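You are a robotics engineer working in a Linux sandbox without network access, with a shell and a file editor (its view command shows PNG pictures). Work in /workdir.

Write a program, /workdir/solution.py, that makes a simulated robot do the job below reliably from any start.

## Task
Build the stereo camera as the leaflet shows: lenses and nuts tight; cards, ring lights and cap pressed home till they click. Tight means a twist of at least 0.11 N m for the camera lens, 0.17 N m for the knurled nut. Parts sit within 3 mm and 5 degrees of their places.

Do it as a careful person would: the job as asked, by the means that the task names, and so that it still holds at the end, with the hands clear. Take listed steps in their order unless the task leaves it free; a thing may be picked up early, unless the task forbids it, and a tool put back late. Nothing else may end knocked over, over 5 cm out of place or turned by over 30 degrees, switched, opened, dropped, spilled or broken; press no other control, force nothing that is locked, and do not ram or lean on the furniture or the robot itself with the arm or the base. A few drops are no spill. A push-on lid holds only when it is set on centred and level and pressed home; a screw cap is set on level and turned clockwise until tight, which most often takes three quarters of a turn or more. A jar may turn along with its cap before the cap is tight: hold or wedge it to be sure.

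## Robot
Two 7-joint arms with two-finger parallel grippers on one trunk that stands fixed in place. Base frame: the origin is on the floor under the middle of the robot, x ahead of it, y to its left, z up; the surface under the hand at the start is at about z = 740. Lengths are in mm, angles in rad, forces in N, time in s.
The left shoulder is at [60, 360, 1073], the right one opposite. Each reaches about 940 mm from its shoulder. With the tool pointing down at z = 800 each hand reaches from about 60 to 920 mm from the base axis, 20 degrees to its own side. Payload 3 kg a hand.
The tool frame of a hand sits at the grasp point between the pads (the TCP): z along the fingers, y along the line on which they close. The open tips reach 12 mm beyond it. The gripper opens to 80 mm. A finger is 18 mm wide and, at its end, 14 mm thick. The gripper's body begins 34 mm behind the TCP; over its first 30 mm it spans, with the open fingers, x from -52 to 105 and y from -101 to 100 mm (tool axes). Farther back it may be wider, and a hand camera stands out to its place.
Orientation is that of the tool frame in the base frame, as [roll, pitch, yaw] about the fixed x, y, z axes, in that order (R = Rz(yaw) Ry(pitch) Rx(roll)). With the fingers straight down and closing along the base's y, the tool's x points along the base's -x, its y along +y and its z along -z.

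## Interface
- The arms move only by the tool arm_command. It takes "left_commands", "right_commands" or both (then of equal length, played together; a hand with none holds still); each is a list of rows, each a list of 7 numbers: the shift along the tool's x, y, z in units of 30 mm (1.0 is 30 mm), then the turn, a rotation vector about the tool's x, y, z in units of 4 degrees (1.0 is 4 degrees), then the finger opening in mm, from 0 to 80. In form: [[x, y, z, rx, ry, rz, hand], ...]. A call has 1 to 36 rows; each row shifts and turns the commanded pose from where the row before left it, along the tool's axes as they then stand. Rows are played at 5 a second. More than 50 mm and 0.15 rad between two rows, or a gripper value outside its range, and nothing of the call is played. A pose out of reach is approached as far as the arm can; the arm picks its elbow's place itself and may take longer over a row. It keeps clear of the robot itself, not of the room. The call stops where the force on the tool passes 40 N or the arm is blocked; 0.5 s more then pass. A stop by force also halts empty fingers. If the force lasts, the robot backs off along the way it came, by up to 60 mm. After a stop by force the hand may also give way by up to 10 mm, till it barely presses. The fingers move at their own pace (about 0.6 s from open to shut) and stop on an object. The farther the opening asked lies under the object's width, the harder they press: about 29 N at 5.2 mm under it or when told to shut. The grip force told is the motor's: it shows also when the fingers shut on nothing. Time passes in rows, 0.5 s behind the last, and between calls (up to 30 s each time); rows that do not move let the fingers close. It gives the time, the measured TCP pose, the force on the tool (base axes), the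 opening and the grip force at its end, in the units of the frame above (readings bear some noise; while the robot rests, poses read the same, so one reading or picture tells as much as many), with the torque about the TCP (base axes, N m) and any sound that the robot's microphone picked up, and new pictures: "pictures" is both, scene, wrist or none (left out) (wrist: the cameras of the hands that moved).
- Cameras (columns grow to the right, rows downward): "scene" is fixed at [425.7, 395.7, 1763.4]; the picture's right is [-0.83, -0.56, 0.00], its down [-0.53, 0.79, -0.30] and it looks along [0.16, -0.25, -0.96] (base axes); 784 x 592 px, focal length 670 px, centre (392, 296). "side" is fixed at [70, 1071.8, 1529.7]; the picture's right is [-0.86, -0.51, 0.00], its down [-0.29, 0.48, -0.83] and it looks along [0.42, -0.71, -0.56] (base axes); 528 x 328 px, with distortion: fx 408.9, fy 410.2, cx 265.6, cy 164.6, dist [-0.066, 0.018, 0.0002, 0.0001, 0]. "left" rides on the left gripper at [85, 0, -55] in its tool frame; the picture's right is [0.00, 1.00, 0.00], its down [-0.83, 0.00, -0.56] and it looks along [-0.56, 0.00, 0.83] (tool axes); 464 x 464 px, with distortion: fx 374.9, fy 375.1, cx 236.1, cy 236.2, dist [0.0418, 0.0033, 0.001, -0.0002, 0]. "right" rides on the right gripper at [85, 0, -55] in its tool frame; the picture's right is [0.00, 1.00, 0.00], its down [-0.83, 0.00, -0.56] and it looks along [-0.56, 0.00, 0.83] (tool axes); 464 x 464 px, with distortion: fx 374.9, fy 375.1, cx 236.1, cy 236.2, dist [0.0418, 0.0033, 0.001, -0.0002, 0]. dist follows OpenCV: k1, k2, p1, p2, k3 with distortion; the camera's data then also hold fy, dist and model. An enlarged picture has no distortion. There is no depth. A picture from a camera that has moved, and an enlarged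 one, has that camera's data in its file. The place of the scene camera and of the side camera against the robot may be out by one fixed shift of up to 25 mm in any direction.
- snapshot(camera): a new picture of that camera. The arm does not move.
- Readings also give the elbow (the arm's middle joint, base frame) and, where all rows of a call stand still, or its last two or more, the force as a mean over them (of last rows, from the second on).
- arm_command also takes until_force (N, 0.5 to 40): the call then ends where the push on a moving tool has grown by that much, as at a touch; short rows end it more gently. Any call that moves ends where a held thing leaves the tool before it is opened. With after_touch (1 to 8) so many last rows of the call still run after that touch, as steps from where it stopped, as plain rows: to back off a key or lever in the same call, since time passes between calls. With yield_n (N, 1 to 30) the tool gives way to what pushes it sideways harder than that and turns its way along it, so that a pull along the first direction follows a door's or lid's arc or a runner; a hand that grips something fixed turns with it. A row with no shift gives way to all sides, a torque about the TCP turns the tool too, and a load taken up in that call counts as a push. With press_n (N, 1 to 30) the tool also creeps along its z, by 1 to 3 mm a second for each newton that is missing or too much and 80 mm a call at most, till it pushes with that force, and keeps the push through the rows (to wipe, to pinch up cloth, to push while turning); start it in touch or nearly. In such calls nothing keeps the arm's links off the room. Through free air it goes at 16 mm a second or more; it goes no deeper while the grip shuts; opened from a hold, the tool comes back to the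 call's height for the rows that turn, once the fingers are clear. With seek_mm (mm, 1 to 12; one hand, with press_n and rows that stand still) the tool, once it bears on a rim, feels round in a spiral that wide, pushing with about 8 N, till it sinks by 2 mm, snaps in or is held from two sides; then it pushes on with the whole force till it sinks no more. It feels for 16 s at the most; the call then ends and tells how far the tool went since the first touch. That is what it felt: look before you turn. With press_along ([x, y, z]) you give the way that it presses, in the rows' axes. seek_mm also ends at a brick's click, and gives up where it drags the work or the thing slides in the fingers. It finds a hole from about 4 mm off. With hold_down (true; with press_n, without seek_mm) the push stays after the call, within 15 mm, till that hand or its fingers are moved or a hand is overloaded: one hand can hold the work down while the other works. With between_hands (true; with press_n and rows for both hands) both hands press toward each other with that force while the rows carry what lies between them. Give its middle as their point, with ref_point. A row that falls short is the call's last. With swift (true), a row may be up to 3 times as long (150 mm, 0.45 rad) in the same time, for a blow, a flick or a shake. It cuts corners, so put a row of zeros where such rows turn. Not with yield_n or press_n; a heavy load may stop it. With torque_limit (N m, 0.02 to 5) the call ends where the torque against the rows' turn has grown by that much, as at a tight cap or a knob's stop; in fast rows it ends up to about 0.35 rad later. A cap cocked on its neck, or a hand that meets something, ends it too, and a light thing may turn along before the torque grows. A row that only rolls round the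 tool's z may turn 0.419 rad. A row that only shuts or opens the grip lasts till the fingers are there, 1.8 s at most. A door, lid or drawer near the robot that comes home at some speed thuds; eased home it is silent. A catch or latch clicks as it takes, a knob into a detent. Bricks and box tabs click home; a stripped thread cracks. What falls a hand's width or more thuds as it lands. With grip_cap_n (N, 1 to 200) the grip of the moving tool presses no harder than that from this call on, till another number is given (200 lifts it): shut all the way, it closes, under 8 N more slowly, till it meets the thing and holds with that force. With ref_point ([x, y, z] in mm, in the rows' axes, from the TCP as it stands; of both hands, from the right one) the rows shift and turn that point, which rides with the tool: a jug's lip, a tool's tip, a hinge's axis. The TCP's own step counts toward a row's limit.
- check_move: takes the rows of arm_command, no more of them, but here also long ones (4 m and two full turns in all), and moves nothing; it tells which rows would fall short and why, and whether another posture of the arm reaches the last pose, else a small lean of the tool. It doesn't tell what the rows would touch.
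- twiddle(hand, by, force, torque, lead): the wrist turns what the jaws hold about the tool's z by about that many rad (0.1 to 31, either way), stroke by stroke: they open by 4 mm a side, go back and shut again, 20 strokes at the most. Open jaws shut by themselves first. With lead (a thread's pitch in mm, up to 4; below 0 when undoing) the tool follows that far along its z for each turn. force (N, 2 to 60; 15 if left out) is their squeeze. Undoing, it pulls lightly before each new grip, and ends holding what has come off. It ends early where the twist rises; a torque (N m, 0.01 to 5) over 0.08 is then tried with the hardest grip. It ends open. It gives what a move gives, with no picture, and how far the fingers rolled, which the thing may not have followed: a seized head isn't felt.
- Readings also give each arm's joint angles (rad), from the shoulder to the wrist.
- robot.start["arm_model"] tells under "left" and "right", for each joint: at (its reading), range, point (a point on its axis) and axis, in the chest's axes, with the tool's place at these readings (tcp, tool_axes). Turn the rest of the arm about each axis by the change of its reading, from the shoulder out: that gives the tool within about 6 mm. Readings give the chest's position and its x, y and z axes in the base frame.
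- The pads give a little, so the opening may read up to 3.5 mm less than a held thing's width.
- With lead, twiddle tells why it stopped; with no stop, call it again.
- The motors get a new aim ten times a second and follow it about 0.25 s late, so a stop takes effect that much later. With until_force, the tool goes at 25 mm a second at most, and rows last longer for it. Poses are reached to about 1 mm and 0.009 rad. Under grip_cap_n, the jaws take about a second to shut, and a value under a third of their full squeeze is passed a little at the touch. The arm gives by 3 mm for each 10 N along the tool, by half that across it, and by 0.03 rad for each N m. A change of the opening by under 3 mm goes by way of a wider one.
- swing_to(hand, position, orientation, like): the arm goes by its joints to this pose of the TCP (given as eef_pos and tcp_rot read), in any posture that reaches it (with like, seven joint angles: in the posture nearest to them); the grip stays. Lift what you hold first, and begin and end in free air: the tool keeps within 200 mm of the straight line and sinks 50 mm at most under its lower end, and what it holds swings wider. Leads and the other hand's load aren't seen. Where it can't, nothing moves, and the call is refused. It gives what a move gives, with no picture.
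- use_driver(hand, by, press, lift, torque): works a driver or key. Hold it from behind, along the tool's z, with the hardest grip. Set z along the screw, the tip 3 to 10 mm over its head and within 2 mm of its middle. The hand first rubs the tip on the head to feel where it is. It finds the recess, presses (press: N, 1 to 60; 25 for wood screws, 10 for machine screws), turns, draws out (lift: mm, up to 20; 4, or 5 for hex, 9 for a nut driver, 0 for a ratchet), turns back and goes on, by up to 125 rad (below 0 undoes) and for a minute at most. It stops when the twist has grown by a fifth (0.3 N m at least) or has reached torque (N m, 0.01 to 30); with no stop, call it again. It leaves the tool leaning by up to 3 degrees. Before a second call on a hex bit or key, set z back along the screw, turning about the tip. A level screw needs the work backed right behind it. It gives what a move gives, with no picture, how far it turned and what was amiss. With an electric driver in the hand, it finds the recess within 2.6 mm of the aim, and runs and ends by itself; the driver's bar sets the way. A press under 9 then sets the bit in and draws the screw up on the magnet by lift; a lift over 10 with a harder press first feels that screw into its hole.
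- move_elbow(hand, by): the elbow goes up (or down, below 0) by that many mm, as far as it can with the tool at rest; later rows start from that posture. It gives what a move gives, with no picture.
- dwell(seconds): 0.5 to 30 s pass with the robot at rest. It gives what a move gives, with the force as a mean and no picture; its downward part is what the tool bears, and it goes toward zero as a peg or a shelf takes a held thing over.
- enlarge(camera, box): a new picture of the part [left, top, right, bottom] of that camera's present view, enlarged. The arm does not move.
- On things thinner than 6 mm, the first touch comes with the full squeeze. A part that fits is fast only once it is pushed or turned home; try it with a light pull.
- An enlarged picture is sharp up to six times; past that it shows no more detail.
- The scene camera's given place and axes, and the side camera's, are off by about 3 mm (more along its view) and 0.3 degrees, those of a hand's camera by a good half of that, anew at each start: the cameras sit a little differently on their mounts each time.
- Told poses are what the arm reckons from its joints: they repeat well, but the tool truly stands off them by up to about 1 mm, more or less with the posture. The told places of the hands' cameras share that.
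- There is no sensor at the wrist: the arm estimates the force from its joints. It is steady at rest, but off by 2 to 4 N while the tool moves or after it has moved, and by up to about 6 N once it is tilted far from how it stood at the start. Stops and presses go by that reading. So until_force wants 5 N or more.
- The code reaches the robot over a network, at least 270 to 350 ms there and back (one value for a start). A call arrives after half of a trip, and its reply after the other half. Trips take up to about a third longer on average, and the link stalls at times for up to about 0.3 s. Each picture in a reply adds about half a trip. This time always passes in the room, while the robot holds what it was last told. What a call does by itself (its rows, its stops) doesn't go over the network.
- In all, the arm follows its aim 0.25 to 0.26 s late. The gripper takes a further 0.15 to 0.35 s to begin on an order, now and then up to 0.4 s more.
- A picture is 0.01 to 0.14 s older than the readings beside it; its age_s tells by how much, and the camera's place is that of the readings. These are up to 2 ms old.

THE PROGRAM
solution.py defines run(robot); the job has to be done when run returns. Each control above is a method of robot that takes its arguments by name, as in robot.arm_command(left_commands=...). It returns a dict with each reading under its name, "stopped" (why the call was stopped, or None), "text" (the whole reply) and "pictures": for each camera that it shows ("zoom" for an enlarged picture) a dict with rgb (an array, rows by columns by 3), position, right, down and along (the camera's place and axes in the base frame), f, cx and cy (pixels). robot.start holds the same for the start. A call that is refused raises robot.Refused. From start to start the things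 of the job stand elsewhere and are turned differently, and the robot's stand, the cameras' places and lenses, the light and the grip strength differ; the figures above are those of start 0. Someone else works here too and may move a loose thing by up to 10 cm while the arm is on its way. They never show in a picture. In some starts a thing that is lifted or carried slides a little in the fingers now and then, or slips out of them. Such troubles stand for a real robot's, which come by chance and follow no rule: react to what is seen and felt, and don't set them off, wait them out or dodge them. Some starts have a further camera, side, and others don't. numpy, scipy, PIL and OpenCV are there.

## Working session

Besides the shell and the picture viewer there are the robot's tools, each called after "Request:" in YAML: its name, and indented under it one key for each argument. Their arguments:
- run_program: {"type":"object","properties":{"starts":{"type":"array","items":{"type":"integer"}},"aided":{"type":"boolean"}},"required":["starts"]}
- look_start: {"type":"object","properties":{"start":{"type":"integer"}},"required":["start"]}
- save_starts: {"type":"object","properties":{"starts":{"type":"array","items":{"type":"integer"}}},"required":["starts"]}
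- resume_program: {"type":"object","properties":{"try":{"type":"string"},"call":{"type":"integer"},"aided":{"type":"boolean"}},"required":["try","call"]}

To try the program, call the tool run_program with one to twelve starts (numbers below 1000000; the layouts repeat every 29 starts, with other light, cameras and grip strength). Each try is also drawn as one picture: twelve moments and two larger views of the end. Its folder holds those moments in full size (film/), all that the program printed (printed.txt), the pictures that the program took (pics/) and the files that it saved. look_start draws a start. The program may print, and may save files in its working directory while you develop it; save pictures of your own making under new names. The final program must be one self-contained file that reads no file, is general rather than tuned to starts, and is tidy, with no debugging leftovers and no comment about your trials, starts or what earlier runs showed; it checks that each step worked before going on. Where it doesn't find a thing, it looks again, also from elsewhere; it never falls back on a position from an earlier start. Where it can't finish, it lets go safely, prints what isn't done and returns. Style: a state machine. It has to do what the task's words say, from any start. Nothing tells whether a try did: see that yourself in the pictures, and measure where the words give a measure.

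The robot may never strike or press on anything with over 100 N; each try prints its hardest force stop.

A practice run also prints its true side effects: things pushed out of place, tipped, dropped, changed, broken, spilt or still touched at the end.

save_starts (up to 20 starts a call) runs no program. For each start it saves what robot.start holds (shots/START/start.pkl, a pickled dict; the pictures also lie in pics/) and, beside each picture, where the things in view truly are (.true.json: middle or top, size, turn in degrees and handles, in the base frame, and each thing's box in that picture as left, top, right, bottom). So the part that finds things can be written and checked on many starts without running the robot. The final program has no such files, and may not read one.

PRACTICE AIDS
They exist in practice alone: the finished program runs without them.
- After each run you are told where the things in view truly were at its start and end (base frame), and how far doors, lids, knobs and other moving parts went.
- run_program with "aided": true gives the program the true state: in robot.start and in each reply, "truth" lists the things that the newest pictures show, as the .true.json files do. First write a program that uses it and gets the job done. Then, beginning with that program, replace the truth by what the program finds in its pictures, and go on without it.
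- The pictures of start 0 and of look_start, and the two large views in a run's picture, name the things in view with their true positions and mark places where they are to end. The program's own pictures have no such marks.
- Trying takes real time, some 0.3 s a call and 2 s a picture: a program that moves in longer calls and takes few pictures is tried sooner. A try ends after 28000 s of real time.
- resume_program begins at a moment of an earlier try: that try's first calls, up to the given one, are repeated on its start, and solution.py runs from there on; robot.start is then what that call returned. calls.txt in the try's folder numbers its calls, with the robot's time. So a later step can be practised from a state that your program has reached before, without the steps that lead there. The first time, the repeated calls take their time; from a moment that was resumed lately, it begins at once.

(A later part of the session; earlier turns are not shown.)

```bash
cd /workdir && ls && wc -l src/* && cat build.sh
```

```text
__pycache__
build.sh
collect1.py
crop.py
dev.py
drops.py
ed.py
exp2.py
exp3.py
exp_common.py
exp_drop.py
exp_head.py
fake.py
leaf.py
lib0.py
lib1.py
meas.py
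mont.py
pics
rect.py
runs
short.sh
shots
solution.py
src
src_017
start0
t1.py
t10.py
t2.py
t3.py
t4.py
t5.py
t6.py
t7.py
t8.py
t9.py
tab.py
v
viewdata.py
viewsurvey.py
why.sh
   262 src/a_shapes.py
   236 src/b_vision.py
   197 src/c_survey.py
   203 src/c_tumbled.py
   210 src/d_arm.py
   509 src/e_plan.py
   467 src/f_build.py
    72 src/z_debug.py
  2156 total
#!/bin/bash
# build.sh [debug] [extra file]
cd /workdir
cat src/[a-y]_*.py > solution.py
if [ "$1" = debug ]; then
  echo "STATES_TO_LOG = [n for n in 'survey calibrate choose sight approach grasp carry set_down press start_thread spin ratchet release push_home inspect recover finish'.split() if hasattr(Builder, n)]" >> solution.py
  cat src/z_debug.py >> solution.py
  [ -n "$2" ] && cat $2 >> solution.py
fi
python -m py_compile solution.py && wc -l solution.py
```

```bash
cd /workdir && cat src/a_shapes.py
```

```text
"""Builds the stereo camera of the leaflet.

The hand cameras find every part by its colour and then fit a model of its shape to the edges in
the picture. A planner picks hand, wrist turn and lean for each part so that the hand stays clear
of everything else, and a state machine works through the leaflet, checking each step.
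Lengths are in mm, angles in degrees and forces in N, all in the robot's base frame.
"""
from contextlib import suppress
from dataclasses import dataclass
from functools import lru_cache
from itertools import product

import cv2
import numpy as np
from scipy.spatial.transform import Rotation

# ---------------------------------------------------------------------------------------------
# Shapes
# ---------------------------------------------------------------------------------------------

TABLE = 740.0
X, Y, Z = np.eye(3)

PALETTE = {
    'table': (80, 128, 165), 'hand': (0, 0, 0), 'grey': (190, 194, 190), 'white': (225, 226, 215),
    'slate': (115, 120, 120), 'black': (32, 36, 40), 'red': (205, 38, 36), 'wine': (80, 32, 36),
    'gold': (190, 160, 65), 'yellow': (230, 192, 22), 'orange': (228, 118, 40),
    'green': (48, 150, 76), 'blue': (42, 100, 195), 'navy': (36, 52, 98),
    'purple': (112, 72, 185), 'smoke': (50, 44, 66), 'rust': (150, 68, 18),
}
COLOURS = list(PALETTE)


def unit(vector):
    return vector / np.maximum(np.linalg.norm(vector, axis=-1, keepdims=True), 1e-9)


def turn(axis, degrees):
    return Rotation.from_rotvec(np.radians(degrees) * np.asarray(axis, float)).as_matrix()


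def wrap(angle, period=360.0):
    return (angle + period / 2) % period - period / 2


@dataclass
class Solid:
    """An upright prism, round or square, that may have a hole of the same form through it."""
    colour: str
    is_round: bool
    centre: np.ndarray
    half: np.ndarray
    hole: np.ndarray

    def _span(self, origin, rays, half):
        """Where rays enter and leave the endless prism of this half size."""
        if self.is_round:
            a = (rays[:, :2] ** 2).sum(1) + 1e-12
            b = rays[:, :2] @ origin[:2]
            square = b * b - a * (origin[:2] @ origin[:2] - half[0] ** 2)
            root = np.sqrt(np.maximum(square, 0))
            return np.where(square > 0, (-b - root) / a, np.inf), (root - b) / a
        middle, width = -origin[:2] / rays[:, :2], half[:2] / np.abs(rays[:, :2])
        return (middle - width).max(1), (middle + width).min(1)

    def hit(self, origin, rays):
        """How far each ray goes before it meets the solid."""
        origin = origin - self.centre
        middle, width = -origin[2] / rays[:, 2], self.half[2] / np.abs(rays[:, 2])
        enter, leave = self._span(origin, rays, self.half)
        enter, leave = np.maximum(enter, middle - width), np.minimum(leave, middle + width)
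        if self.hole.any():
            near, far = self._span(origin, rays, self.hole)
            enter = np.where((near < enter) & (enter < far), far, enter)
        return np.where((enter < leave) & (enter > 0), enter, np.inf)

    def distance(self, points):
        """How far points are from the solid, taken as filled; below zero inside it."""
        off = np.abs(points - self.centre)
        if self.is_round:
            off = np.c_[np.hypot(off[:, 0], off[:, 1]), off[:, 2]] - self.half[1:]
        else:
            off = off - self.half
        return np.linalg.norm(np.maximum(off, 0), axis=1) + np.minimum(off.max(1), 0)

    def grown(self, pad):
        return Solid(self.colour, self.is_round, self.centre, self.half + pad, np.zeros(2))

    def corners(self):
        """Points that span the solid."""
        a = np.linspace(0, 2 * np.pi, 16, False)
        ring = np.c_[np.cos(a), np.sin(a)] if self.is_round else product((1, -1), repeat=2)
        return self.centre + self.half * [[x, y, z] for x, y in ring for z in (1, -1)]

    def edges(self, eye, step):
        """Points and directions along all lines that can show as an edge from `eye`."""
        lines, points, tangents = [], [], []
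        for half in (self.half[:2], self.hole) if self.hole.any() else (self.half[:2],):
            for z in (-self.half[2], self.half[2]):
                if self.is_round:
                    a = np.linspace(0, 2 * np.pi, max(10, int(6.3 * half[0] / step)), False)
                    points.append(np.c_[half[0] * np.cos(a), half[0] * np.sin(a), z + 0 * a])
                    tangents.append(np.c_[-np.sin(a), np.cos(a), 0 * a])
                else:
                    ring = np.array([[1, 1, 1], [-1, 1, 1], [-1, -1, 1], [1, -1, 1]]) * [*half, z]
                    lines += zip(ring, np.roll(ring, 1, axis=0))
        if self.is_round:
            dx, dy = (eye - self.centre)[:2]
            spread = np.arccos(min(1.0, self.half[0] / (np.hypot(dx, dy) + 1e-9)))
            a = np.arctan2(dy, dx) + np.array([spread, -spread])
            posts = self.half[0] * np.c_[np.cos(a), np.sin(a)]
        else:
            posts = self.half[:2] * list(product((1, -1), repeat=2))
        lines += [(np.r_[p, -self.half[2]], np.r_[p, self.half[2]]) for p in posts]
        for start, end in lines:
            count = int(np.linalg.norm(end - start) / step)
            points.append(start + np.outer((np.arange(count) + 0.5) / max(count, 1), end - start))
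            tangents.append(np.tile(unit(end - start), (count, 1)))
        return np.vstack(points) + self.centre, np.vstack(tangents)


def block(colour, length, width, low, high, x=0.0, y=0.0, hole=(0, 0)):
    return Solid(colour, False, np.array([x, y, (low + high) / 2]),
                 np.array([length, width, high - low]) / 2, np.array(hole) / 2)


def tube(colour, diameter, low, high, x=0.0, bore=0.0):
    return Solid(colour, True, np.array([x, 0, (low + high) / 2]),
                 np.array([diameter, diameter, high - low]) / 2, np.array([bore, bore]) / 2)


def card(colour):
    chips = [block('black', 10.2, 11.2, z, z + 11.2, y=y) for z in (15.3, 31.5) for y in (-8.6, 8.6)]
    return [block(colour, 10, 37.5, 10, 48), block('gold', 5.5, 27, 0, 10), *chips]


def window(x, length, bore, collar):
    """A stretch of the hood's roof with a round hole in it."""
    return [block('yellow', length, 54, 74, 78, x, hole=(bore, bore)),
            tube('yellow', collar, 74, 78, x, bore)]


# Each shape stands on z = 0. The base's x runs along it, from the green slot to the blue one.
SHAPES = {
    'base': [block('grey', 320, 74.6, 0, 12), block('black', 31.8, 42, 12, 22, hole=(25, 35)),
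             block('green', 11.4, 34.5, 12, 22, -37.5), block('blue', 11.4, 34.5, 12, 22, 37.5),
             *(block('black', 37.8, 37.8, 12, 22, x, hole=(31, 31)) for x in (-75, 75)),
             *(tube('grey', 6, 12, 24.5, x) for x in (-141, 141))],
    'holder': [block('slate', 110, 50, 0, 5),
               *(block('slate', 12.5, 34.5, 5, 15, x) for x in (-30, 30))],
    'green card': card('green'),
    'blue card': card('blue'),
    'projector': [block('gold', 23.4, 33.8, 0, 45.6), tube('black', 17.6, 45.6, 61.8),
                  tube('wine', 12, 61, 61.9)],
    'cube': [block('red', 29.6, 29.6, 0, 31), tube('grey', 28, 31, 37.6, bore=21),
             tube('red', 21, 31, 37.5, bore=20.8)],
    'lens': [tube('grey', 20, 0, 5.2), tube('black', 29.5, 5.2, 31.2),
             tube('white', 29.6, 24.8, 27.2), tube('navy', 21.6, 30, 31.3)],
    'hood': [block('yellow', 310, 41, 0, 5), block('yellow', 210, 54, 0, 74, hole=(204, 48)),
             block('black', 204, 48, 5, 70), *window(0, 90, 13, 20), tube('yellow', 20, 78, 84, 0, 13),
             *window(-75, 60, 23.5, 42), tube('yellow', 42, 78, 84, -75, 35),
             *window(75, 60, 23.5, 42), tube('yellow', 42, 78, 84, 75, 35)],
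    'nut': [tube('grey', 15.5, 0, 4), tube('grey', 24.4, 4, 16), tube('black', 6.5, -0.1, 16.1)],
    'filter': [tube('purple', 33.3, 0, 14.2, bore=26.5), tube('smoke', 26.5, 0.1, 14.1)],
    'ring light': [tube('white', 54, 0, 17.8, bore=27.4), tube('black', 27.4, 17, 17.7),
                   tube('slate', 42.4, -0.1, 1)],
    'cap': [tube('orange', 29.6, 0, 14.9), tube('rust', 23, -0.1, 1)],
}


# How well it is known where and how a thing lies.
GUESSED, PRESUMED, EXAMINED = range(3)


@dataclass(eq=False)
class Thing:
    """A set of solids somewhere in the room."""
    kind: str
    position: np.ndarray
    axes: np.ndarray
    solids: list = None
    certainty: int = PRESUMED

    def __post_init__(self):
        self.solids = self.solids or SHAPES[self.kind]
        low = np.min([s.centre - s.half for s in self.solids], axis=0)
        high = np.max([s.centre + s.half for s in self.solids], axis=0)
        self.bounds = Solid('', False, (low + high) / 2, (high - low) / 2, np.zeros(2))

    @property
    def yaw(self):
        return np.degrees(np.arctan2(self.axes[1, 0], self.axes[0, 0]))

    @property
    def middle(self):
        return self.to_room(self.bounds.centre)

    @property
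    def body(self):
        return max(self.solids, key=lambda solid: np.prod(solid.half))

    @property
    def lean(self):
        return np.degrees(np.arccos(np.clip(self.axes[2, 2], -1, 1)))

    @property
    def is_round(self):
        return all(solid.is_round for solid in self.solids)

    @property
    def looks_round(self):
        """Whether a turn about the vertical leaves it as it is."""
        return self.is_round and abs(self.axes[2, 2]) > 0.99

    def to_room(self, points):
        return np.asarray(points, float) @ self.axes.T + self.position

    def to_own(self, points):
        return (points - self.position) @ self.axes

    def placed(self, position, axes):
        return Thing(self.kind, np.array(position, float), axes, self.solids)

    def copy(self):
        return self.placed(self.position, self.axes)

    def shift(self, twist, pivot):
        """Moves it by twist[:3] and turns it by the rotation vector twist[3:] about `pivot`."""
        rotation = Rotation.from_rotvec(twist[3:]).as_matrix()
        self.position = pivot + rotation @ (self.position - pivot) + twist[:3]
        self.axes = rotation @ self.axes

    def outline(self, step=6.0):
        return self.to_room(np.vstack([s.edges(X * 1e3, step)[0] for s in self.solids]))

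    def corners(self):
        return self.to_room(np.vstack([solid.corners() for solid in self.solids]))

    def distance(self, points):
        own = self.to_own(points)
        return np.min([solid.distance(own) for solid in self.solids], axis=0)


def standing(kind, x, y, yaw=0.0, z=TABLE):
    return Thing(kind, np.array([x, y, z], float), turn(Z, yaw))


def without(things, *some):
    return [thing for thing in things if thing not in some]


def fingers(opening, pad=0.0):
    """The two fingers in the tool frame, each grown by `pad` on all sides."""
    return [block('hand', length + 2 * pad, outer - inner + 2 * pad, low - pad, high + pad,
                  y=side * (opening + inner + outer) / 2)
            for side in (-1, 1)
            for length, inner, outer, low, high in (
                (18, 0, 14.5, -7, 12), (20, 8, 21, -13, -7), (22, 11, 26.5, -34, -13))]


HAND_BODY = [block('hand', 40, 206, -112, -34), block('hand', 24, 32, -82, -46, x=-40),
             block('hand', 36, 28, -82, -48, x=90), block('hand', 90, 180, -190, -108)]
```

```bash
cd /workdir && cat src/b_vision.py src/c_survey.py
```

```text
# ---------------------------------------------------------------------------------------------
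# Fitting shapes to pictures
# ---------------------------------------------------------------------------------------------

def log_colour(rgb):
    return np.log(np.asarray(rgb, np.float32) + 12)


TONES = log_colour(list(PALETTE.values()))


class View:
    """A picture without distortion, and where it was taken from."""

    def __init__(self, picture, hand=None, mount=np.zeros(6)):
        self.rgb = np.ascontiguousarray(picture['rgb'], np.uint8)
        self.tones = log_colour(cv2.GaussianBlur(self.rgb.astype(np.float32), (0, 0), 0.8))
        self.focal = float(picture['f'])
        self.centre = np.array([picture['cx'], picture['cy']], float)
        self.eye = np.array(picture['position'], float)
        self.axes = np.array([picture['right'], picture['down'], picture['along']], float).T
        self.hand = hand
        self.remount(mount)

    def remount(self, error):
        """Corrects the camera's place by a shift and a turn in its own axes."""
        self.eye = self.eye + self.axes @ error[:3]
        self.axes = self.axes @ Rotation.from_rotvec(error[3:]).as_matrix()

    def project(self, points):
        own = (points - self.eye) @ self.axes
        depth = np.maximum(own[..., 2], 1e-3)
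        return self.centre + self.focal * own[..., :2] / depth[..., None], depth

    def rays(self, pixels):
        flat = (np.atleast_2d(pixels) - self.centre) / self.focal
        return np.c_[flat, np.ones(len(flat))] @ self.axes.T + 1e-9

    def on_level(self, pixels, z):
        rays = self.rays(pixels)
        return self.eye + rays * ((z - self.eye[2]) / np.minimum(rays[:, 2:], -1e-3))

    def inside(self, pixels, border=0.0):
        size = np.array(self.rgb.shape[1::-1])
        return ((pixels >= border) & (pixels <= size - 1 - border)).all(-1)

    def render(self, pixels, things):
        """The colour and the depth that the models give at these pixels."""
        rays = self.rays(pixels)
        depth = np.where(rays[:, 2] < 0, (TABLE - self.eye[2]) / rays[:, 2], 1e6)
        colour = np.zeros(len(rays), int)
        for thing in things + ([self.hand] if self.hand else []):
            eye, own = thing.to_own(self.eye), rays @ thing.axes
            near = np.flatnonzero((thing.bounds.hit(eye, own) < depth)
                                  | (thing.bounds.distance(eye[None]) < 0))
            for solid in thing.solids if len(near) else ():
                hit = solid.hit(eye, own[near])
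                front = hit < depth[near]
                depth[near[front]] = hit[front]
                colour[near[front]] = COLOURS.index(solid.colour)
        return colour, depth


class Edges:
    """The edges that a group of things should show in a view, and the picture across them.

    For each edge point, `strength` tells how much the picture looks like the expected change of
    colour at each of the offsets `across` (mm); `pull` is the way in the room that offsets count.
    """

    def __init__(self, view, group, scene, reach, focus=None):
        scale = view.focal / max(np.linalg.norm(group[0].middle - view.eye), 30)
        step = max(1.5 if max(t.bounds.half[0] for t in group) < 60 else 2.5, 2.5 / scale)
        found = [(thing.to_room(p), t @ thing.axes.T) for thing in group for solid in thing.solids
                 for p, t in [solid.edges(thing.to_own(view.eye), step)]]
        points, tangents = (np.vstack(part) for part in zip(*found))
        pixels, depth = view.project(points)
        keep = view.inside(pixels, 4) & (depth > 15)
        points, tangents, pixels, depth = points[keep], tangents[keep], pixels[keep], depth[keep]
        along = unit(view.project(points + 0.1 * tangents)[0] - pixels)
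        normal, per_mm = along[:, ::-1] * [1, -1], view.focal / depth[:, None]
        things = group + [thing for thing in scene if thing not in group]
        gap = normal * np.maximum(0.4 * per_mm, 0.7)
        colour, seen = view.render(np.vstack([pixels - gap, pixels + gap]), things)
        colour, seen = colour.reshape(2, -1), seen.reshape(2, -1)
        keep = ((colour[0] != colour[1]) & (colour != COLOURS.index('hand')).all(0)
                & (np.abs(seen.min(0) - depth) < 2 + 3 / per_mm[:, 0]))
        self.points, pixels, normal, per_mm = points[keep], pixels[keep], normal[keep], per_mm[keep]
        self.pull = np.c_[normal, -((pixels - view.centre) * normal).sum(1) / view.focal]
        self.pull = self.pull @ view.axes.T
        self.weight = np.ones(len(self.points))
        if focus is not None:
            self.weight /= 1 + ((self.points - focus) ** 2).sum(1) / 60 ** 2
        self.tolerance = max(0.5, 1.0 / scale)
        pitch = self.tolerance / 3
        count = int(reach / pitch) + 2
        self.across = np.arange(-count, count + 1) * pitch
        self.strength = np.zeros((0, len(self.across)))
        if len(self.points):
            change = TONES[colour[1, keep]] - TONES[colour[0, keep]]
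            offsets = np.arange(-count - 4, count + 5) * pitch
            path = pixels[:, None] + (normal * per_mm)[:, None] * offsets[:, None]
            self.strength = self._steps(view, path.astype(np.float32), change)

    @staticmethod
    def _steps(view, path, change):
        """Steps in colour along each path. Hue counts more than brightness, which shadows alter."""
        change = unit(change) * np.minimum(np.linalg.norm(change, axis=1, keepdims=True), 0.9)
        key = change - 0.85 * change.mean(1, keepdims=True)
        key /= np.maximum((key * change).sum(1, keepdims=True), 0.05)
        tones = cv2.remap(view.tones, path[..., 0], path[..., 1], cv2.INTER_LINEAR,
                          borderMode=cv2.BORDER_REPLICATE)
        level = (tones * key[:, None].astype(np.float32)).sum(2)
        kernel = np.array([[-1, -2, -2, -1.5, 0, 1.5, 2, 2, 1]], np.float32) / 5.5
        return np.maximum(cv2.filter2D(level, -1, kernel)[:, 4:-4], 0)

    def slopes(self, pivot):
        """How each edge point's offset changes with a shift and a turn about `pivot`."""
        return np.c_[self.pull, np.cross(self.points - pivot, self.pull)]

    def nearest(self, spread):
        """For each edge point, the offset of the best step near it and how much it counts."""
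        rows = np.arange(len(self.points))
        padded = np.pad(self.strength, ((0, 0), (1, 1)), constant_values=np.inf)
        peaks = (self.strength >= padded[:, :-2]) & (self.strength > padded[:, 2:])
        merit = peaks * np.minimum(self.strength, 0.8) * np.exp(-0.5 * (self.across / spread) ** 2)
        best = np.clip(merit.argmax(1), 1, len(self.across) - 2)
        before, peak, after = (self.strength[rows, best + k] for k in (-1, 0, 1))
        fraction = np.clip(0.5 * (after - before) / np.maximum(2 * peak - before - after, 1e-6), -1, 1)
        offset = self.across[best] + fraction * (self.across[1] - self.across[0])
        return offset, self.weight * peaks[rows, best] * np.clip((peak - 0.1) / 0.3, 0, 1)


def solve(slopes, offsets, weights, tolerance, stiffness, pulled=0.0):
    """Robust least squares, with a spring of `stiffness` that pulls the answer to `pulled`."""
    answer = np.zeros(slopes.shape[1])
    for width in (4, 2, 1, 1):
        share = weights / (1 + ((offsets - slopes @ answer) / (width * tolerance)) ** 2)
        answer = np.linalg.solve((slopes.T * share) @ slopes + np.diag(stiffness),
                                 (slopes.T * share) @ offsets + stiffness * pulled)
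    return answer


def slide(axis, spread):
    return np.r_[axis, 0, 0, 0] * spread


def swivel(axis, degrees):
    return np.r_[0, 0, 0, axis] * np.radians(degrees)


def on_table(thing, spread, degrees):
    """The ways in which a standing thing may be off its assumed place, each at its likely size."""
    ways = [slide(X, spread), slide(Y, spread)]
    return ways if thing.looks_round else ways + [swivel(Z, degrees)]


def fit(views, group, scene, ways, search=True, focus=None):
    """Moves a rigid group of things along `ways` till its edges lie on those in the views.

    Returns the share of edge points that then match, and how many there are.
    """
    ways = np.array(ways).T
    pivot = group[0].middle if focus is None else focus
    size = np.linalg.norm(group[0].bounds.half)
    extent = np.linalg.norm(ways[:3], axis=0) + size * np.linalg.norm(ways[3:], axis=0)
    moved, score, count = np.zeros(ways.shape[1]), 0.0, 0
    for stage in range(0 if search else 1, 4):
        reach = 2.2 * np.linalg.norm(extent[:3]) if stage == 0 else 3.0
        edges = [Edges(view, group, scene, reach, focus) for view in views]
        edges = [e for e in edges if len(e.points)]
        count = sum(len(e.points) for e in edges)
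        if count < 8:
            return 0.0, count
        slopes = [e.slopes(pivot) @ ways for e in edges]
        tolerance = np.mean([e.tolerance for e in edges])
        if stage == 0:
            step = best_on_grid(edges, slopes, extent)
        else:
            offsets, weights = (np.concatenate(part) for part in zip(
                *(e.nearest(tolerance * (3 if stage == 1 else 1.5)) for e in edges)))
            step = solve(np.vstack(slopes), offsets, weights, tolerance,
                         np.full(len(moved), 2.0), -moved)
            close = np.abs(offsets - np.vstack(slopes) @ step) < 1.3 * tolerance
            score = (weights * close).sum() / sum(e.weight.sum() for e in edges)
        moved += step
        for thing in group:
            thing.shift(ways @ step, pivot)
        pivot = pivot + (ways @ step)[:3]
    return score, count


def best_on_grid(edges, slopes, extent):
    """Tries the first three ways on a grid of twice their likely size; gives the best step."""
    ticks = [np.linspace(-2, 2, 2 * int(np.clip(2 * e / 1.2, 1, 8)) + 1) for e in extent[:3]]
    grid = np.array(list(product(*ticks)))
    cell = max(e * (t[1] - t[0]) for e, t in zip(extent, ticks))
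    merit = np.zeros(len(grid))
    for e, slope in zip(edges, slopes):
        pitch, some = e.across[1] - e.across[0], slice(None, None, len(e.points) // 250 + 1)
        kernel = np.ones((1, 2 * int(cell / pitch / 2) + 1), np.uint8)
        strength = cv2.dilate(np.minimum(e.strength[some], 0.6), kernel)
        index = np.rint((slope[some, :len(ticks)] @ grid.T - e.across[0]) / pitch).astype(int)
        merit += e.weight[some] @ np.take_along_axis(strength, index.clip(0, len(e.across) - 1), 1)
    best = grid[(merit * (1 - 0.01 * (grid ** 2).sum(1))).argmax()]
    return np.r_[best, np.zeros(len(extent) - len(best))]


def calibrate(views, base, scene):
    """How a hand camera is off its told place, from views of the base at several wrist turns."""
    spread = np.r_[[2.0] * 3, [0.004] * 3]
    total, scores = np.zeros(6), []
    for stage in range(5):
        slopes, offsets, weights, scores = [], [], [], []
        for view in views:
            copy = base.copy()
            others = [thing for thing in scene if thing is not base]
            scores.append(fit([view], [copy], others, on_table(base, 4, 1), stage == 0)[0])
            edges = Edges(view, [copy], others, 3.0)
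            offset, weight = edges.nearest(1.0)
            true = base.to_room(copy.to_own(edges.points))
            camera = edges.slopes(view.eye)
            slopes.append(np.c_[-camera[:, :3] @ view.axes, -camera[:, 3:] @ view.axes,
                                edges.slopes(base.position)[:, [0, 1, 5]]])
            offsets.append(offset + ((edges.points - true) * edges.pull).sum(1))
            weights.append(weight)
        step = solve(np.vstack(slopes), np.concatenate(offsets), np.concatenate(weights), 0.7,
                     np.r_[8 / spread ** 2, 1e-3, 1e-3, 1], np.r_[-total, 0, 0, 0])
        total += step[:6]
        base.shift(np.r_[step[6:8], 0, 0, 0, step[8]], base.position)
        for view in views:
            view.remount(step[:6])
    misfit = [np.average(np.abs(o), weights=w + 1e-9) for o, w in zip(offsets, weights) if len(o)]
    return total, min(scores), max(misfit, default=np.inf)


# ---------------------------------------------------------------------------------------------
# Finding things on the table
# ---------------------------------------------------------------------------------------------

CELL = 4.0
GRID = np.dstack(np.meshgrid(np.arange(340, 1140, CELL), np.arange(-680, 840, CELL), indexing='ij'))
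HIDDEN = -1
CAST = np.array([0.12, 0.05])   # the hue that grey things have once a picture is balanced
LEAFLET_WIDTH, LEAFLET_SLOPE, LEAFLET_HEIGHT = 410.0, 60.0, 270.0

# The colours told apart in wide views, each with the least share of its full depth that counts.
HUES = {'table': 0.9, 'grey': 1.0, 'red': 0.45, 'orange': 0.8, 'gold': 0.6, 'yellow': 0.7,
        'green': 0.6, 'blue': 0.9, 'purple': 0.55}
MARKS = {
    'base': ('grey', 'black', 'green', 'blue'), 'hood': ('yellow', 'gold'), 'green card': ('green',),
    'blue card': ('blue',), 'ring light': ('grey',), 'projector': ('gold', 'yellow'),
    'cube': ('red',), 'filter': ('purple',), 'cap': ('orange',), 'nut': ('grey',), 'lens': ('black',),
}
SYMMETRY = {'base': 360, 'hood': 180, 'green card': 180, 'blue card': 180, 'projector': 180, 'cube': 90}


def is_any(labels, *colours):
    return np.isin(labels, [COLOURS.index(name) for name in colours])


def balanced(tones):
    """A picture's tones, with the table's blue taken as the measure of the light."""
    bluish = (tones[..., 2] - tones[..., 0] > 0.3) & (tones[..., 1] - tones[..., 0] > 0.15)
    return tones - np.median(tones[bluish], axis=0) + TONES[0] if bluish.mean() > 0.05 else tones


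def sort_colours(view):
    """Labels each pixel with a colour."""
    tones = balanced(view.tones)
    chroma, misfits = np.diff(tones, axis=2), []
    for name, palest in HUES.items():
        hue = np.diff(TONES[COLOURS.index(name)])
        depth = np.clip(chroma @ hue / (hue @ hue), palest, 1.2)
        misfits.append(np.linalg.norm(chroma - depth[..., None] * hue, axis=2))
    labels = np.array([COLOURS.index(name) for name in HUES])[np.argmin(misfits, axis=0)]
    shade = cv2.morphologyEx(tones[..., 1], cv2.MORPH_BLACKHAT, np.ones((45, 45), np.uint8))
    dark = (shade * misfits[0] > 0.055) & (tones[..., 2] < TONES[0, 2] - 0.3)
    labels[dark & is_any(labels, 'table', 'grey', 'blue')] = COLOURS.index('black')
    return labels


def leaflet_board(foot, yaw, width):
    """The leaflet on its stand; it leans away from the robot along `yaw`."""
    cuts = np.linspace(0, LEAFLET_HEIGHT / np.sin(np.radians(LEAFLET_SLOPE)), 25)
    return Thing('leaflet', np.array([*foot, TABLE]), turn(Z, yaw) @ turn(Y, 90 - LEAFLET_SLOPE),
                 [block('white', 30, width, low, high, x=15) for low, high in zip(cuts, cuts[1:])])


class Survey:
    """Wide views of the table, and the search for things in them."""

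    def __init__(self, views):
        self.views, self.labels = views, [sort_colours(view) for view in views]
        for view, labels in zip(self.views, self.labels):
            coarse = np.dstack(np.meshgrid(*[np.arange(2, n, 4) for n in labels.shape[::-1]]))
            hand = is_any(view.render(coarse.reshape(-1, 2), [])[0], 'hand')
            hand = cv2.dilate(hand.reshape(coarse.shape[:2]).astype(np.uint8), np.ones((3, 3)))
            labels[cv2.resize(hand, labels.shape[::-1], interpolation=cv2.INTER_NEAREST) > 0] = HIDDEN
        self.tabletop = self._tabletop()

    def _tabletop(self):
        """The cells of the grid that lie within the outline of the table."""
        bare = (self.share(('table',), TABLE) > 0.6).astype(np.uint8)
        bare = cv2.morphologyEx(bare, cv2.MORPH_OPEN, np.ones((7, 7), np.uint8))
        patches = cv2.findContours(bare, cv2.RETR_EXTERNAL, cv2.CHAIN_APPROX_SIMPLE)[0]
        if patches:
            cv2.fillConvexPoly(bare, cv2.convexHull(max(patches, key=cv2.contourArea)), 2)
        return cv2.erode(bare, np.ones((5, 5), np.uint8)) == 2

    def explain(self, thing, pad=2.0):
        """Blanks out a thing that has been found, so that it is not taken for another."""
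        for view, labels in zip(self.views, self.labels):
            mask = np.zeros(labels.shape, np.uint8)
            for solid in thing.solids:
                pixels, depth = view.project(thing.to_room(solid.grown(pad).edges(X * 1e3, 3.0)[0]))
                if (depth > 10).any():
                    cv2.fillConvexPoly(mask, cv2.convexHull(pixels[depth > 10].astype(np.int32)), 1)
            labels[mask > 0] = HIDDEN

    def share(self, colours, z):
        """For each cell of the grid at height z, the share of views that show these colours."""
        marked, seen = np.zeros((2, *GRID.shape[:2]), np.float32)
        for view, labels in zip(self.views, self.labels):
            pixels = view.project(np.dstack([GRID, np.full(GRID.shape[:2], z)]))[0]
            masks = np.dstack([is_any(labels, *colours), labels != HIDDEN])
            flat = cv2.remap(cv2.blur(masks.astype(np.float32), (3, 3)),
                             pixels.clip(-9, 9999).astype(np.float32), None, cv2.INTER_LINEAR)
            marked, seen = marked + flat[..., 0], seen + flat[..., 1]
        return marked / np.maximum(seen, 0.5)

    def spots(self, model, count):
        """The likeliest places and turns for a thing, judged by its colours alone."""
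        share = self.share(MARKS[model.kind], model.middle[2])
        length, width = np.ptp(model.outline(), axis=0)[:2] / 2
        is_long = length > 50
        if not is_long:
            length = width = (length + width) / 2 + 1
        size = int((length + 20) / CELL)
        cells = np.dstack(np.meshgrid(*[np.arange(-size, size + 1) * CELL] * 2, indexing='ij'))
        yaws, answers = np.arange(0, 180, 5) if is_long else [0], []
        for yaw in yaws:
            own = np.abs(cells @ turn(Z, yaw)[:2, :2])
            off = (own - [length, width]).max(2) if is_long else np.linalg.norm(own, axis=2) - length
            core, rim = off < 0, (off > 5) & (off < 20)
            kernel = core / core.sum() - 0.9 * rim / rim.sum()
            answers.append(cv2.filter2D(share, -1, kernel.astype(np.float32)))
        best, which = np.max(answers, axis=0) * self.tabletop, np.argmax(answers, axis=0)
        for _ in range(count):
            cell = np.unravel_index(best.argmax(), best.shape)
            if best[cell] < 0.1:
                return
            yield GRID[cell], yaws[which[cell]] if is_long else None
            best[np.linalg.norm(GRID - GRID[cell], axis=2) < 22] = 0

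    def best_view(self, thing, scene):
        """The view that shows the thing most fully and largest."""
        def merit(view):
            pixels, depth = view.project(thing.outline(10.0))
            free = view.inside(pixels, 6) & (view.render(pixels, scene)[1] > depth - 15)
            return free.mean() ** 4 * view.focal / np.linalg.norm(thing.middle - view.eye)
        return max(self.views, key=merit)

    def colour_match(self, thing):
        """How well the views show the thing's main colour on it and table around it."""
        inner, outer = [], []
        for view, labels in zip(self.views, self.labels):
            corners = view.project(thing.outline())[0]
            margin = 10 * view.focal / np.linalg.norm(thing.middle - view.eye)
            pixels = np.linspace(corners.min(0) - margin, corners.max(0) + margin, 40)
            pixels = np.dstack(np.meshgrid(*pixels.T)).reshape(-1, 2)
            pixels = pixels[view.inside(pixels)]
            seen = labels[tuple(np.rint(pixels[:, ::-1]).astype(int).T)]
            colour = view.render(pixels, [thing])[0][seen != HIDDEN]
            marked = is_any(seen[seen != HIDDEN], *MARKS[thing.kind])
            inner += list(marked[is_any(colour, thing.body.colour)])
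            outer += list(marked[is_any(colour, 'table')])
        if min(len(inner), len(outer)) < 15:
            return 0.0
        return float(np.clip((np.mean(inner) - 1.5 * np.mean(outer)) / 0.6, 0, 1))

    def confirm(self, thing, scene, spread, degrees):
        """Fits a thing in its best view and tells how well its edges match."""
        view = self.best_view(thing, scene)
        score, count = fit([view], [thing], scene, on_table(thing, spread, degrees))
        return score * min(1.0, count / (150 if thing.bounds.half[0] > 100 else 20))

    def still_shows(self, thing, scene):
        """Whether a thing that was found before is still where it was."""
        copy = thing.copy()
        score = self.confirm(copy, [other for other in scene if other is not thing], 2, 2)
        return (score > 0.4 and self.colour_match(copy) > 0.4
                and np.abs(copy.corners() - thing.corners()).max() < 6)

    def find(self, model, wanted, scene):
        """Up to `wanted` further things that rest as `model` does, each with how sure it is."""
        found = []
        for place, yaw in self.spots(model, wanted + 3) if wanted else ():
            period = SYMMETRY.get(model.kind, 360) if model.axes[2, 2] > 0.9 else 360
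            if yaw is not None:
                yaws, spread, degrees = np.arange(yaw, yaw + period, 180), 9, 2.5
            else:
                yaws, spread, degrees = [0] if model.looks_round else range(0, period, 30), 6, 8
            tries = []
            for angle in yaws:
                thing = model.placed(model.position + [*(place - model.middle[:2]), 0], model.axes)
                thing.shift(swivel(Z, angle), thing.middle)
                tries.append((self.confirm(thing, scene, spread, degrees), thing))
            score, thing = max(tries, key=lambda item: item[0])
            found.append((self.colour_match(thing) * np.sqrt(score), thing))
            found.sort(key=lambda item: -item[0])
            found = [item for k, item in enumerate(found) if all(
                item[1].distance(other.middle[None])[0] > 6 for _, other in found[:k])]
            if sum(sure > 0.8 for sure, _ in found) >= wanted:
                break
        return found[:wanted]

    def leaflet(self):
        """The leaflet, found by the line where its paper meets the table."""
        paper = self.share(('grey',), TABLE) > 0.6
        table = self.share(('table',), TABLE) > 0.6
        wide = cv2.blur(paper.astype(np.float32), (15, 15)) > 0.5
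        points = GRID[np.roll(table, 2, 0) & paper & np.roll(wide, -7, 0) & (GRID[..., 0] > 820)]
        lines = [(yaw, x, own[np.abs(own[:, 0] - x) < 5, 1])
                 for yaw in np.arange(-30, 30.1, 1.0) for own in [points @ turn(Z, yaw)[:2, :2]]
                 for x in np.unique(np.round(own[:, 0] / CELL) * CELL)]
        yaw, x, along = max(lines, key=lambda line: len(line[2]), default=(0, 0, []))
        if len(along) < 15:
            return None
        foot = turn(Z, yaw)[:2, :2] @ [x - 2, (along.min() + along.max()) / 2]
        return leaflet_board(foot, yaw, max(np.ptp(along), 2 * LEAFLET_WIDTH - np.ptp(along)))
```

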